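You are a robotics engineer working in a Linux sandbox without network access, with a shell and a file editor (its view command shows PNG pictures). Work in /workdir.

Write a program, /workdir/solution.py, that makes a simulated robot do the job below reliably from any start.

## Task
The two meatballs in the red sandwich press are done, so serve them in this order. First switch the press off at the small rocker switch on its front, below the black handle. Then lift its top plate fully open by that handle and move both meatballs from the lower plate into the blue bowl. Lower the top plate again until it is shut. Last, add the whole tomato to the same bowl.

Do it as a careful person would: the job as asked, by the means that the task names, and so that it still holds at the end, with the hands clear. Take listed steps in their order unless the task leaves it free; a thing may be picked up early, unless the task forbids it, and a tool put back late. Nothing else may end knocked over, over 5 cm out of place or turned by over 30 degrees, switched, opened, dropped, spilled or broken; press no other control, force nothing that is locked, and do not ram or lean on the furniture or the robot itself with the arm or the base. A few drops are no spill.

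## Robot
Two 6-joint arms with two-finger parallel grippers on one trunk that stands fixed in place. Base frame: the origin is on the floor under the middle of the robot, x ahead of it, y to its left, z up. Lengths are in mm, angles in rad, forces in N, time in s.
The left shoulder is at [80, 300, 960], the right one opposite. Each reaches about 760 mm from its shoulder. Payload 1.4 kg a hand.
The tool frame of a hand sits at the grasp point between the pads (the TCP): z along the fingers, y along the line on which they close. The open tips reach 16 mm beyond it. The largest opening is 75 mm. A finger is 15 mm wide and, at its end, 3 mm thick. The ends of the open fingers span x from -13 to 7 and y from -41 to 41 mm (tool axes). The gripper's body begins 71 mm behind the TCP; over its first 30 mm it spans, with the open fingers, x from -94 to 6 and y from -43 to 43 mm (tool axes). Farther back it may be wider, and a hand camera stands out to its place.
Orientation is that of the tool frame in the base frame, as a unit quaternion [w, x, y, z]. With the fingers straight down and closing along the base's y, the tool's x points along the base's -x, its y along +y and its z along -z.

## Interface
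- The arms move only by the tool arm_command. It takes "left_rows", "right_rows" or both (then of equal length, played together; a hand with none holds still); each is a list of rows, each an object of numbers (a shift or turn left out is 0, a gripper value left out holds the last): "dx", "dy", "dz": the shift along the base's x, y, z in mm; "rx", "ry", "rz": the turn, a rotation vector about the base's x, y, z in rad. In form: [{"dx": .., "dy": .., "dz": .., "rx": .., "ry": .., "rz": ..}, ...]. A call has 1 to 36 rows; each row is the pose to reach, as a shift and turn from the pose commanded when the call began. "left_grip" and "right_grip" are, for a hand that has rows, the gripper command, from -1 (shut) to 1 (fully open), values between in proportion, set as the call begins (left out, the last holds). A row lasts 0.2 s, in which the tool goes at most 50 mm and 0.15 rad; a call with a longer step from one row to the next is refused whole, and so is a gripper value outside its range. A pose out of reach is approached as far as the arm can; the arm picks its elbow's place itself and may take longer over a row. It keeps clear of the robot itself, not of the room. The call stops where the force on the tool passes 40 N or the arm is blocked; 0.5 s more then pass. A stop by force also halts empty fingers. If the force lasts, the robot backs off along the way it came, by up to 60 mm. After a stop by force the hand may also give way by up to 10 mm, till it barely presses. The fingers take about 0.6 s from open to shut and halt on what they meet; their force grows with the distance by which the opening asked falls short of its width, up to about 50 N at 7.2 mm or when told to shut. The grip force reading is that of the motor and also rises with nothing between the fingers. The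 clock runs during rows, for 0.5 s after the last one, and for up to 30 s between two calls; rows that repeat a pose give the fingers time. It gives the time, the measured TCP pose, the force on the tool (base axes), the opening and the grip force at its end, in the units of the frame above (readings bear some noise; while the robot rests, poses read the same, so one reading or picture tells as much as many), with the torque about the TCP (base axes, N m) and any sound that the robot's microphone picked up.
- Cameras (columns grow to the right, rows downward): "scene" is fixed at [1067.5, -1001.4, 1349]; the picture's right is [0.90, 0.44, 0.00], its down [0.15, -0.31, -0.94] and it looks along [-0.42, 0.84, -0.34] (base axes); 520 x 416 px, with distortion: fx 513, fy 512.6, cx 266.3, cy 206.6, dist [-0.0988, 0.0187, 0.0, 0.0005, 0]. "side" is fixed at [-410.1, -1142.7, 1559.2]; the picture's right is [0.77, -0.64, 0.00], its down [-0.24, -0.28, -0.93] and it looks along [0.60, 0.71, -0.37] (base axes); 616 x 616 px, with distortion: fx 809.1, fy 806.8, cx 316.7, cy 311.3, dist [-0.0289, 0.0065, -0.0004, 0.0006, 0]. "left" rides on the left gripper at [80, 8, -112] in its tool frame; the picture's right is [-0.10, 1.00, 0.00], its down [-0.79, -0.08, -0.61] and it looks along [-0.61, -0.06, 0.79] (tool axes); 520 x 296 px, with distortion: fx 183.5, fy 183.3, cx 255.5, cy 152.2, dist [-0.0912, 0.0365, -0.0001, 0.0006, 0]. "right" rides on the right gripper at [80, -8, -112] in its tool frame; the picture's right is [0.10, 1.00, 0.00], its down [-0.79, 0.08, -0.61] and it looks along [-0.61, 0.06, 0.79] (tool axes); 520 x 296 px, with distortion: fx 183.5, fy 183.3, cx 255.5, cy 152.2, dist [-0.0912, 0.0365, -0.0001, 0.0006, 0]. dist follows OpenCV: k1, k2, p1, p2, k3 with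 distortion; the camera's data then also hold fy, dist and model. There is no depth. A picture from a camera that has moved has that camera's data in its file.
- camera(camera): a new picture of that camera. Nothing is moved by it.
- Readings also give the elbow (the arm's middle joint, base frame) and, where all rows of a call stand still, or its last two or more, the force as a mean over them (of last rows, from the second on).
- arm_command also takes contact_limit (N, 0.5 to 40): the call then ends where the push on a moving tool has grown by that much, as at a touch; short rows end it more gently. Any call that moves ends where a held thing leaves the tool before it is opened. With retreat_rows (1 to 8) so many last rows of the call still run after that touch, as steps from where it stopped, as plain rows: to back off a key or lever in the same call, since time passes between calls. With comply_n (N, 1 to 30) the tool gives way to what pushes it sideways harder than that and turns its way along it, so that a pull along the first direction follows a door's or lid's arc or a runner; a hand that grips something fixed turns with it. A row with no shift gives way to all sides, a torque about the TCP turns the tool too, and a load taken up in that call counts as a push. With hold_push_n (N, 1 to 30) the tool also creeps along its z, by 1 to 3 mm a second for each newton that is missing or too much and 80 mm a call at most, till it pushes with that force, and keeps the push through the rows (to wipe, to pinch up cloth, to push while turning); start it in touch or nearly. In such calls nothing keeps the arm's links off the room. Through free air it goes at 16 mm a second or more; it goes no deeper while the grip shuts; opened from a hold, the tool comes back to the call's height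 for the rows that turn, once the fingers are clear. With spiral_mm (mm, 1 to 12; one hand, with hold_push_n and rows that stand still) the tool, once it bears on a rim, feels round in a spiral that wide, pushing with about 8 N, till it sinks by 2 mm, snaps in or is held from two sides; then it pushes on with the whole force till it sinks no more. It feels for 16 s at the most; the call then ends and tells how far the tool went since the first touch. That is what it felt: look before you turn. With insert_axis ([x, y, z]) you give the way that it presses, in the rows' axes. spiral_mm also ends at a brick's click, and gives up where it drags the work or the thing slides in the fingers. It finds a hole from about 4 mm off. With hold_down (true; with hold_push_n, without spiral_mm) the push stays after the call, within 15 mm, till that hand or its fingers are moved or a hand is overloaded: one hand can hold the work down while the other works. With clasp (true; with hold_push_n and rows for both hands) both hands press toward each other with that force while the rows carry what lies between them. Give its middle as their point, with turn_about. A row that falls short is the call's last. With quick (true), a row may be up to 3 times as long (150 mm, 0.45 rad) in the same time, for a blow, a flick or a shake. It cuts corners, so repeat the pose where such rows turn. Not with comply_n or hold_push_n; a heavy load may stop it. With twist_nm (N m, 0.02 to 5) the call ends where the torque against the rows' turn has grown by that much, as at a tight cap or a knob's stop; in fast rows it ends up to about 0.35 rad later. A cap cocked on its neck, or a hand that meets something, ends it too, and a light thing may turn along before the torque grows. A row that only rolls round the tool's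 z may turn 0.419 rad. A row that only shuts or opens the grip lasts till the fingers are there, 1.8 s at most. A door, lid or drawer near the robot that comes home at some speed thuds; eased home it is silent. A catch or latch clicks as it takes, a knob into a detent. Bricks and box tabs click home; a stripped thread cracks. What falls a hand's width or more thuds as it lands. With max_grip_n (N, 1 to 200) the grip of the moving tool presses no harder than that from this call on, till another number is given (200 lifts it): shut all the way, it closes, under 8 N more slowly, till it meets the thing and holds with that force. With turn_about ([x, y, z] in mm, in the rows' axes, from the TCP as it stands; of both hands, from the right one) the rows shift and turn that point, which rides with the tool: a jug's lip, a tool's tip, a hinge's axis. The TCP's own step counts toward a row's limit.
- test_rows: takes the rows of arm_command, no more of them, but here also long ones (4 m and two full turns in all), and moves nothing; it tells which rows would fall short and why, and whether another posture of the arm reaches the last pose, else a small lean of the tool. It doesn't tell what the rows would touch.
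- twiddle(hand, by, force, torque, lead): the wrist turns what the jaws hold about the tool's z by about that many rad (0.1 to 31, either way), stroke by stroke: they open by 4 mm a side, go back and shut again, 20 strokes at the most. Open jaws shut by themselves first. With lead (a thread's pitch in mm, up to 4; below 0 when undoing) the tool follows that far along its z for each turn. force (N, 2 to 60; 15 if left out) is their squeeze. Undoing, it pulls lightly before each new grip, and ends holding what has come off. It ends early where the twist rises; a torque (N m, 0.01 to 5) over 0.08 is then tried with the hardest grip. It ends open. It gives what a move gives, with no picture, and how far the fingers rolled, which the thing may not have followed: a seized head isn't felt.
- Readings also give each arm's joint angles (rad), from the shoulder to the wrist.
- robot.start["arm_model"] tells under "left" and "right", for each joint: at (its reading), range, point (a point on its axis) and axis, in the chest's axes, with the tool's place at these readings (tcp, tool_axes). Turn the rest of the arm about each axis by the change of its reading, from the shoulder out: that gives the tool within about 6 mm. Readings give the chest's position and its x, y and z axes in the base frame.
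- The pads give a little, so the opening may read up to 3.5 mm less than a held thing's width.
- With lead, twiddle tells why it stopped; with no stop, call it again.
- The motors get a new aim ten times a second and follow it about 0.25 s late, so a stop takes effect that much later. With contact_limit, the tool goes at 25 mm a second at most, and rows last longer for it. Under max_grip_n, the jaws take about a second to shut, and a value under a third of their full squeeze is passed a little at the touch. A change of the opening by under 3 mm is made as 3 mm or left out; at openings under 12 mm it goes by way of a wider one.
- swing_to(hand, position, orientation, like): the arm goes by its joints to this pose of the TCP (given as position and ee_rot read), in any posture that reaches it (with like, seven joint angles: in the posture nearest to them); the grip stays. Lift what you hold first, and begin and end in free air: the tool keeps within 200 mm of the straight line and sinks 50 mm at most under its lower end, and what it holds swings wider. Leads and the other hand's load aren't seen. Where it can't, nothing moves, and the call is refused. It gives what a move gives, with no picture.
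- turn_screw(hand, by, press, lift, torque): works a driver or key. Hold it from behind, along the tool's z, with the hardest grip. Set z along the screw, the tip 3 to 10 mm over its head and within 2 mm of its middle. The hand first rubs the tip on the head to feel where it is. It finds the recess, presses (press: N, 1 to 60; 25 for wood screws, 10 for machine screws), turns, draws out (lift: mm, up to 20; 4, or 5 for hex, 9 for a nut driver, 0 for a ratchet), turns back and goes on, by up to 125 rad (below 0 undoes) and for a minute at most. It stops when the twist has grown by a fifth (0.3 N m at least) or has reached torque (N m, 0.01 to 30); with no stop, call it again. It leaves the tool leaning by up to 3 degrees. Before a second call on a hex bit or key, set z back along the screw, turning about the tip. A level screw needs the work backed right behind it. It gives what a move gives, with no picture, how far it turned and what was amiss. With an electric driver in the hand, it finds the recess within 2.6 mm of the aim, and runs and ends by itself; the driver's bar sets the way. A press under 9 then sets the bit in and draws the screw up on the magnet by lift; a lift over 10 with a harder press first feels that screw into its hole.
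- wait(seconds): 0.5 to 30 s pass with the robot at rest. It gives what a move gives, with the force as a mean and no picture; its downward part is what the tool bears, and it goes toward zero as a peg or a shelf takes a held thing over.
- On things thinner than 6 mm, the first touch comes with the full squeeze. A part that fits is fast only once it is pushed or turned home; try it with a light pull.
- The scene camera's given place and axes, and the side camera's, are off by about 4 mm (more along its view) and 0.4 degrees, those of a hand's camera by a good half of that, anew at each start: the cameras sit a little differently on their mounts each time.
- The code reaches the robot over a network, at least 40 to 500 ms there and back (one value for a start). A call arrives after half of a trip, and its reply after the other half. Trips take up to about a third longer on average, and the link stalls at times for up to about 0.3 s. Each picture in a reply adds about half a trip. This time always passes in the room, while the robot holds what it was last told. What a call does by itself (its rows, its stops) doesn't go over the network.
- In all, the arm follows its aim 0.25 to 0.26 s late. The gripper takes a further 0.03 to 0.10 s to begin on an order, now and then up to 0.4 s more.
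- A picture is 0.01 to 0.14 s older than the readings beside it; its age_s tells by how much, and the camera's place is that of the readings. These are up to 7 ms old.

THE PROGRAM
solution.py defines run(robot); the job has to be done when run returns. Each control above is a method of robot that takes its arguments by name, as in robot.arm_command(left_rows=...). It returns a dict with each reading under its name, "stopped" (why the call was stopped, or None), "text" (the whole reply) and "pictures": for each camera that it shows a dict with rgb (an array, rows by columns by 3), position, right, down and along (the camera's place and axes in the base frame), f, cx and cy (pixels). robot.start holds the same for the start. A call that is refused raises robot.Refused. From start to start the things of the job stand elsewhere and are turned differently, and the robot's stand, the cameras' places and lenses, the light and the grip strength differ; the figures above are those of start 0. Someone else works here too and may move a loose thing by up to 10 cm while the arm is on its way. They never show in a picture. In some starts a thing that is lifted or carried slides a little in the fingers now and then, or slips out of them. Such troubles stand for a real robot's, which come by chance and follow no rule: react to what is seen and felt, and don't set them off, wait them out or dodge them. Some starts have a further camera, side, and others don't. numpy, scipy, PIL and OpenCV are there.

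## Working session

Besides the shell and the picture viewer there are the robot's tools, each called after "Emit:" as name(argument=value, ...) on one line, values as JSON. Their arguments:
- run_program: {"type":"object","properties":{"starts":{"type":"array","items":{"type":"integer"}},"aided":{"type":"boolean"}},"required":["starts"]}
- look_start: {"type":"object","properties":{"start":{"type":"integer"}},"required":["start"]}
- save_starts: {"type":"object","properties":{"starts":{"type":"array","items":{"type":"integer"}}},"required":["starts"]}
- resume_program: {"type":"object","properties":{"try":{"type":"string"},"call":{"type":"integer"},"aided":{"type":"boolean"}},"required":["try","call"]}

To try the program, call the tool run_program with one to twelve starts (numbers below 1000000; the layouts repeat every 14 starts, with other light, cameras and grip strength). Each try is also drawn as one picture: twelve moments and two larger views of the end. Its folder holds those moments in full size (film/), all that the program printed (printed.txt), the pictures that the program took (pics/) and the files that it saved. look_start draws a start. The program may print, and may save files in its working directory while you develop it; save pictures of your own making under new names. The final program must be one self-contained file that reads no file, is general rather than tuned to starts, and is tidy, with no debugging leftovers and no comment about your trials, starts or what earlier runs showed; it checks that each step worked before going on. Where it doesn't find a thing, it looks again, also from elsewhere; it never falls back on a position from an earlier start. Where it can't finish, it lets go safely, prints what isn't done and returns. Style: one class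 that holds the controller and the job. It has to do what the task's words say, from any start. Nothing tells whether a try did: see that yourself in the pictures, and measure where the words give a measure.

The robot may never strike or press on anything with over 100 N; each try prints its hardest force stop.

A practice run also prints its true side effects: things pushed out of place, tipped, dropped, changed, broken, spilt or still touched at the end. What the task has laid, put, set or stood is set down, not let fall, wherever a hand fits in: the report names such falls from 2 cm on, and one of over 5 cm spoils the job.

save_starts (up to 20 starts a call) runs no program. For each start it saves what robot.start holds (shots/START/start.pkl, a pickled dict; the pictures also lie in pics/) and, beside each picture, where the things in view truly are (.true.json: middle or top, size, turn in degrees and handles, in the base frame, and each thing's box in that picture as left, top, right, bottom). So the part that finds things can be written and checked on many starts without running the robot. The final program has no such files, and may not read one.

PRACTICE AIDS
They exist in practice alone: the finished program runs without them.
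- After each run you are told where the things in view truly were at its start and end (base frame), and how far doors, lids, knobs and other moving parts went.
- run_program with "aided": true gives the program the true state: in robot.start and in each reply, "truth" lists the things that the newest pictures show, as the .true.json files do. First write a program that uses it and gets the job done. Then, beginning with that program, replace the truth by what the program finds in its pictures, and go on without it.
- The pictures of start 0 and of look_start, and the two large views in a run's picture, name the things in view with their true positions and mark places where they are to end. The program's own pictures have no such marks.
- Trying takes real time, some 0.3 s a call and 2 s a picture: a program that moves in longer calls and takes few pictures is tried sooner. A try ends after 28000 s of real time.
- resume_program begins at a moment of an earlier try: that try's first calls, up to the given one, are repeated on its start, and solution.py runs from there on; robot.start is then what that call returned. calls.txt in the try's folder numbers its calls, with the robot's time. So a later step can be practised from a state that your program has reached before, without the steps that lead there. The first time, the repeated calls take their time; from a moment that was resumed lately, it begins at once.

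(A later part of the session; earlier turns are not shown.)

View /workdir/v/check.png

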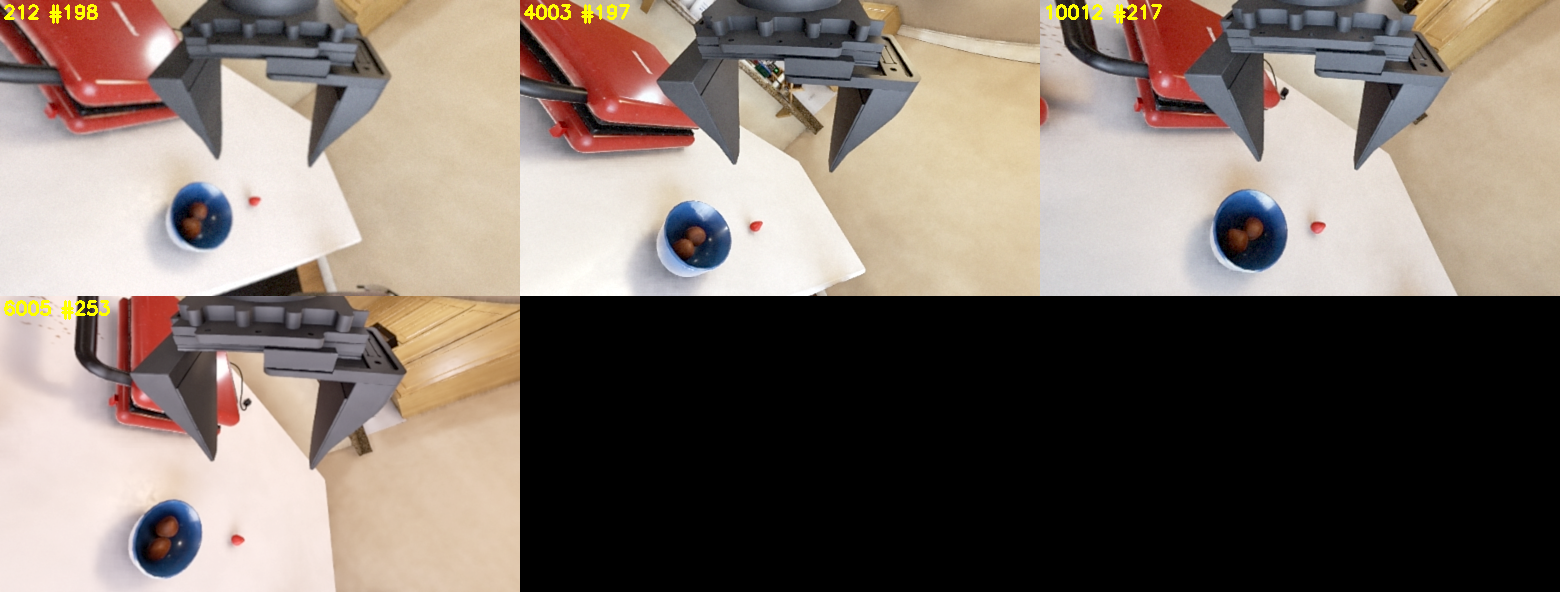

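View /workdir/runs/035_start6005/film.png

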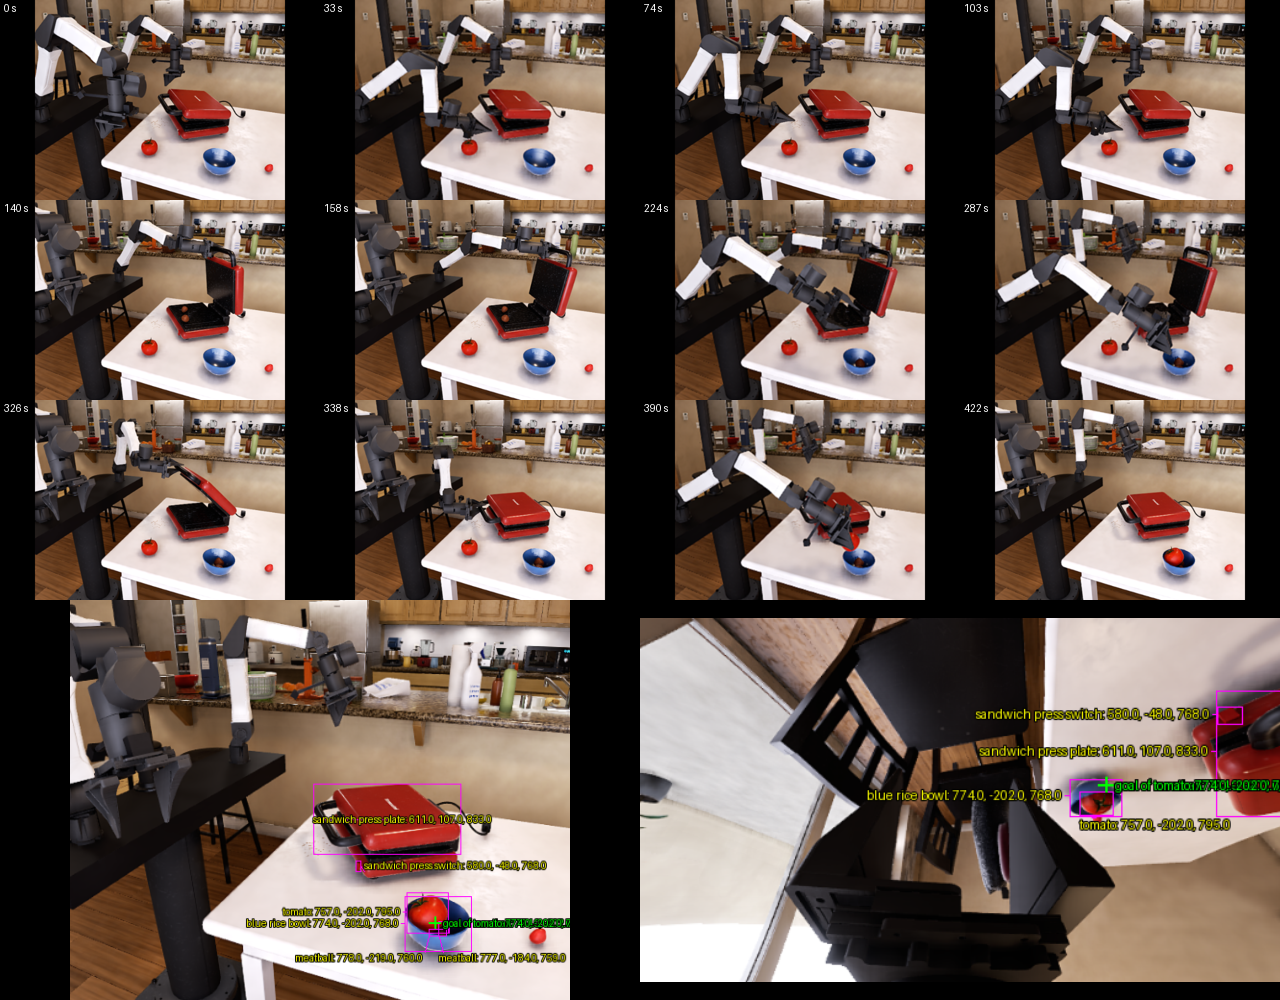

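```bash
cd /workdir/runs; python - <<'EOF'
import glob,os,cv2,numpy as np
for d in sorted(glob.glob('03[45]_*'),key=lambda d:(d[:3],int(d.split('start')[1]))):
    fs=sorted((os.path.basename(f)[:-4].split('_') for f in glob.glob(d+'/pics/*.png')),key=lambda x:int(x[0]))
    seq=''.join({'right':'R','left':'L','scene':'s','side':'d'}[c] for n,c in fs if int(n)>3)
    a,b=seq.index('L'),seq.rindex('L')
    print(d[9:],'switch',seq[:a].count('sd'),'meatball approaches',seq[a:b].count('sd'),'tomato approaches',seq[b:].count('sd'),'left pictures',seq.count('L'))
T=[]
for n in (101,106,110,112,115,119,124,128,135):
    im=(255*(cv2.imread(f'035_start10012/pics/{n}_right.png')/255.)**0.7).astype(np.uint8)[::-1,::-1].copy(); cv2.putText(im,str(n),(3,18),0,.6,(0,255,255),2); T.append(im)
cv2.imwrite('/workdir/v/check.png',np.vstack([np.hstack(T[i:i+3]) for i in (0,3,6)]))
EOF
cmp /workdir/solution.py 035_start212/solution.py && cmp /workdir/solution.py 034_start200/solution.py && echo same file
```

```text
200 switch 1 meatball approaches 4 tomato approaches 2 left pictures 7
201 switch 1 meatball approaches 4 tomato approaches 2 left pictures 7
202 switch 2 meatball approaches 4 tomato approaches 2 left pictures 7
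203 switch 1 meatball approaches 4 tomato approaches 2 left pictures 7
204 switch 1 meatball approaches 5 tomato approaches 2 left pictures 7
205 switch 1 meatball approaches 4 tomato approaches 2 left pictures 7
206 switch 1 meatball approaches 4 tomato approaches 2 left pictures 7
207 switch 1 meatball approaches 4 tomato approaches 2 left pictures 7
208 switch 1 meatball approaches 4 tomato approaches 2 left pictures 7
209 switch 1 meatball approaches 4 tomato approaches 2 left pictures 7
210 switch 1 meatball approaches 4 tomato approaches 2 left pictures 7
211 switch 1 meatball approaches 4 tomato approaches 2 left pictures 7
212 switch 1 meatball approaches 4 tomato approaches 2 left pictures 7
213 switch 1 meatball approaches 4 tomato approaches 2 left pictures 7
1000 switch 1 meatball approaches 4 tomato approaches 2 left pictures 7
2001 switch 1 meatball approaches 4 tomato approaches 2 left pictures 7
3002 switch 1 meatball approaches 4 tomato approaches 2 left pictures 7
4003 switch 1 meatball approaches 4 tomato approaches 2 left pictures 7
5004 switch 1 meatball approaches 4 tomato approaches 2 left pictures 7
6005 switch 2 meatball approaches 4 tomato approaches 2 left pictures 7
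7010 switch 1 meatball approaches 4 tomato approaches 2 left pictures 7
8011 switch 2 meatball approaches 4 tomato approaches 2 left pictures 7
9011 switch 1 meatball approaches 4 tomato approaches 2 left pictures 7
10012 switch 1 meatball approaches 5 tomato approaches 2 left pictures 7
same file
```

View /workdir/v/check.png

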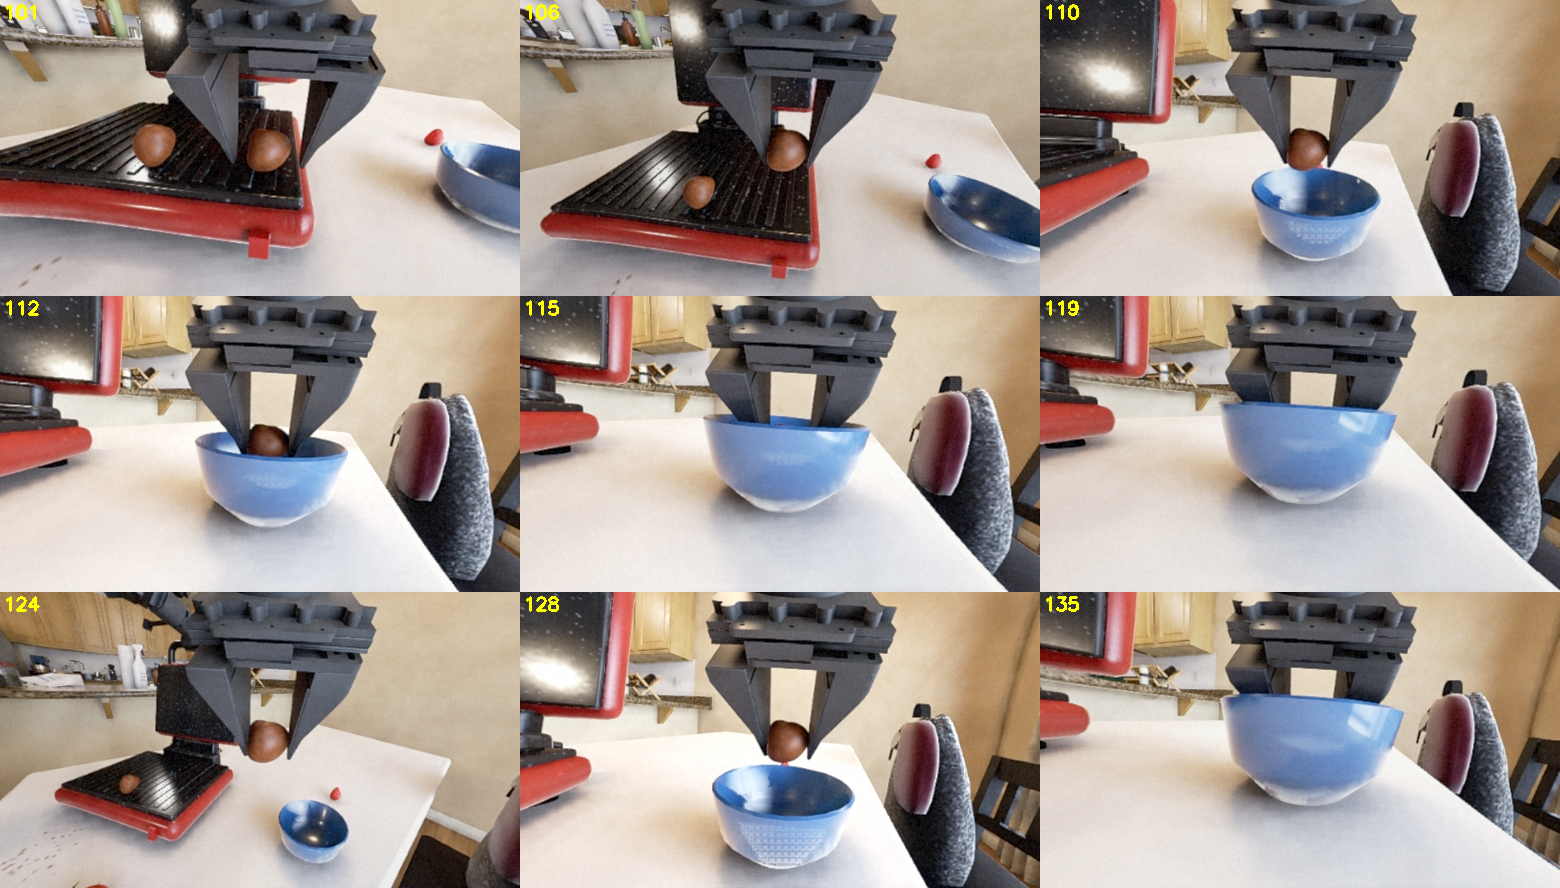

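```bash
cd /workdir/runs; python - <<'EOF'
import glob,os,cv2,numpy as np
d='034_start204'
fs=sorted((os.path.basename(f)[:-4].split('_') for f in glob.glob(d+'/pics/*.png')),key=lambda x:int(x[0]))
print(' '.join(n+c[:2] for n,c in fs))
L=[i for i,(n,c) in enumerate(fs) if c=='left' and int(n)>3]
R=[n for n,c in fs[L[2]:L[3]] if c=='right']
T=[]
for n in R:
    im=(255*(cv2.imread(f'{d}/pics/{n}_right.png')/255.)**0.7).astype(np.uint8)[::-1,::-1].copy(); cv2.putText(im,str(n),(3,28),0,1,(0,255,255),2); T.append(cv2.resize(im,(312,178),interpolation=cv2.INTER_AREA))
while len(T)%5: T.append(T[0]*0)
cv2.imwrite('/workdir/v/check.png',np.vstack([np.hstack(T[i:i+5]) for i in range(0,len(T),5)]))
EOF
```

```text
000sc 000le 000ri 000si 001sc 002sc 003si 005ri 008ri 010ri 014sc 015si 016ri 018ri 020ri 023ri 034sc 035ri 039le 043le 045le 051sc 053sc 055sc 057sc 059sc 061sc 063sc 065sc 067sc 071ri 075sc 076si 077ri 079ri 081ri 085ri 087ri 092ri 095sc 096si 097ri 099ri 102ri 106ri 112ri 114ri 118sc 119si 120ri 122ri 124ri 126ri 130ri 138sc 139si 140ri 142ri 145ri 149ri 154ri 155sc 156si 158ri 160ri 164le 167le 169le 175sc 177sc 179sc 181sc 183sc 187sc 189le 192ri 195ri 198sc 199si 200ri 202ri 204ri 206ri 209ri 212sc 213si 214ri 216ri 219ri 222ri 228ri 231ri
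```

View /workdir/v/check.png

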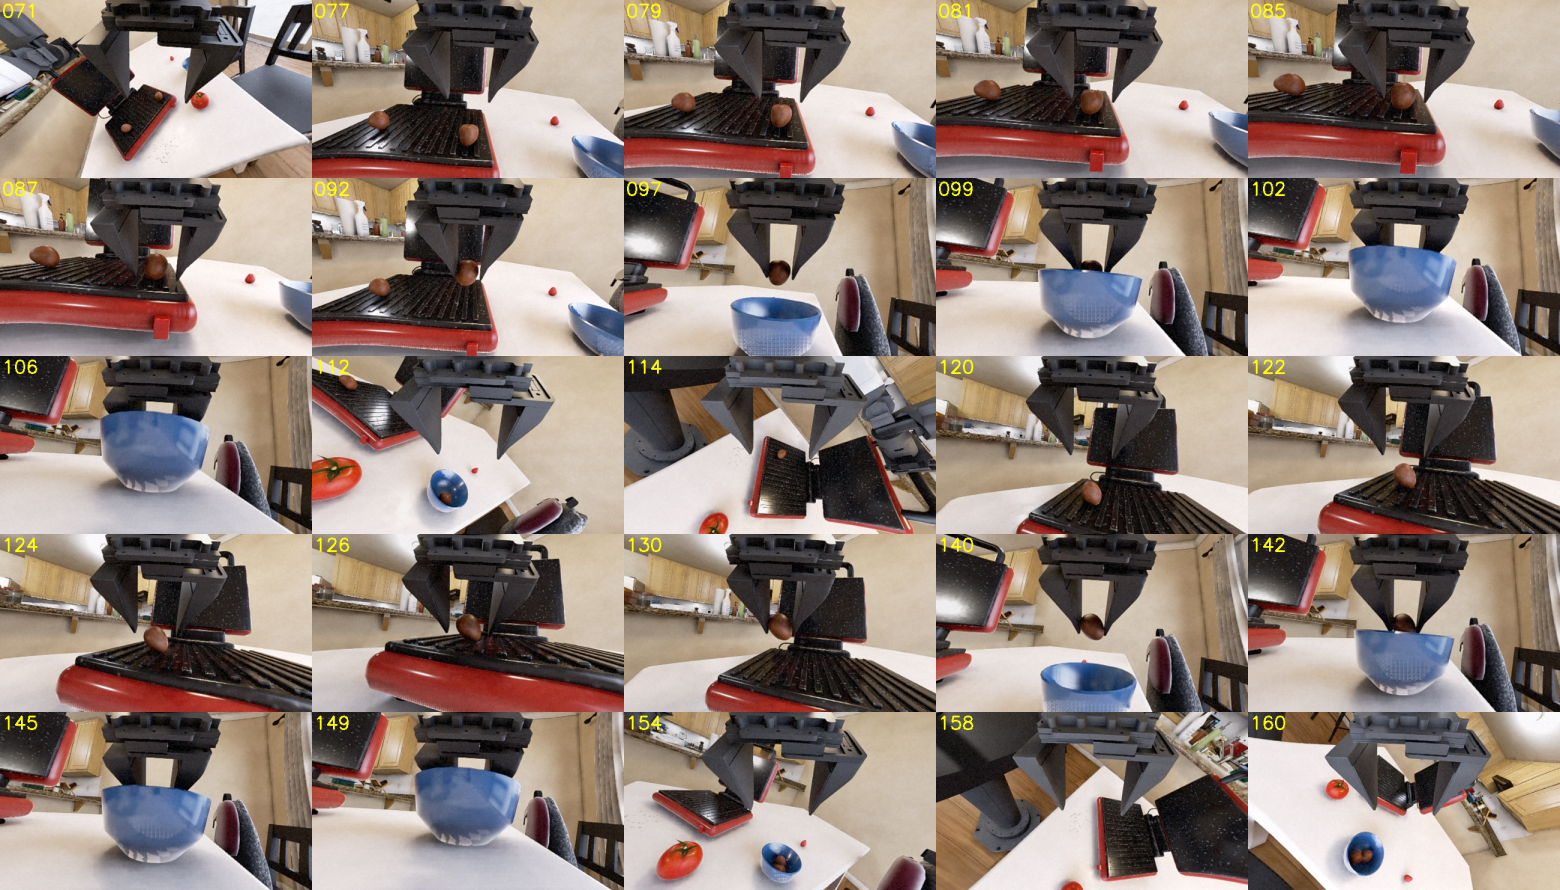

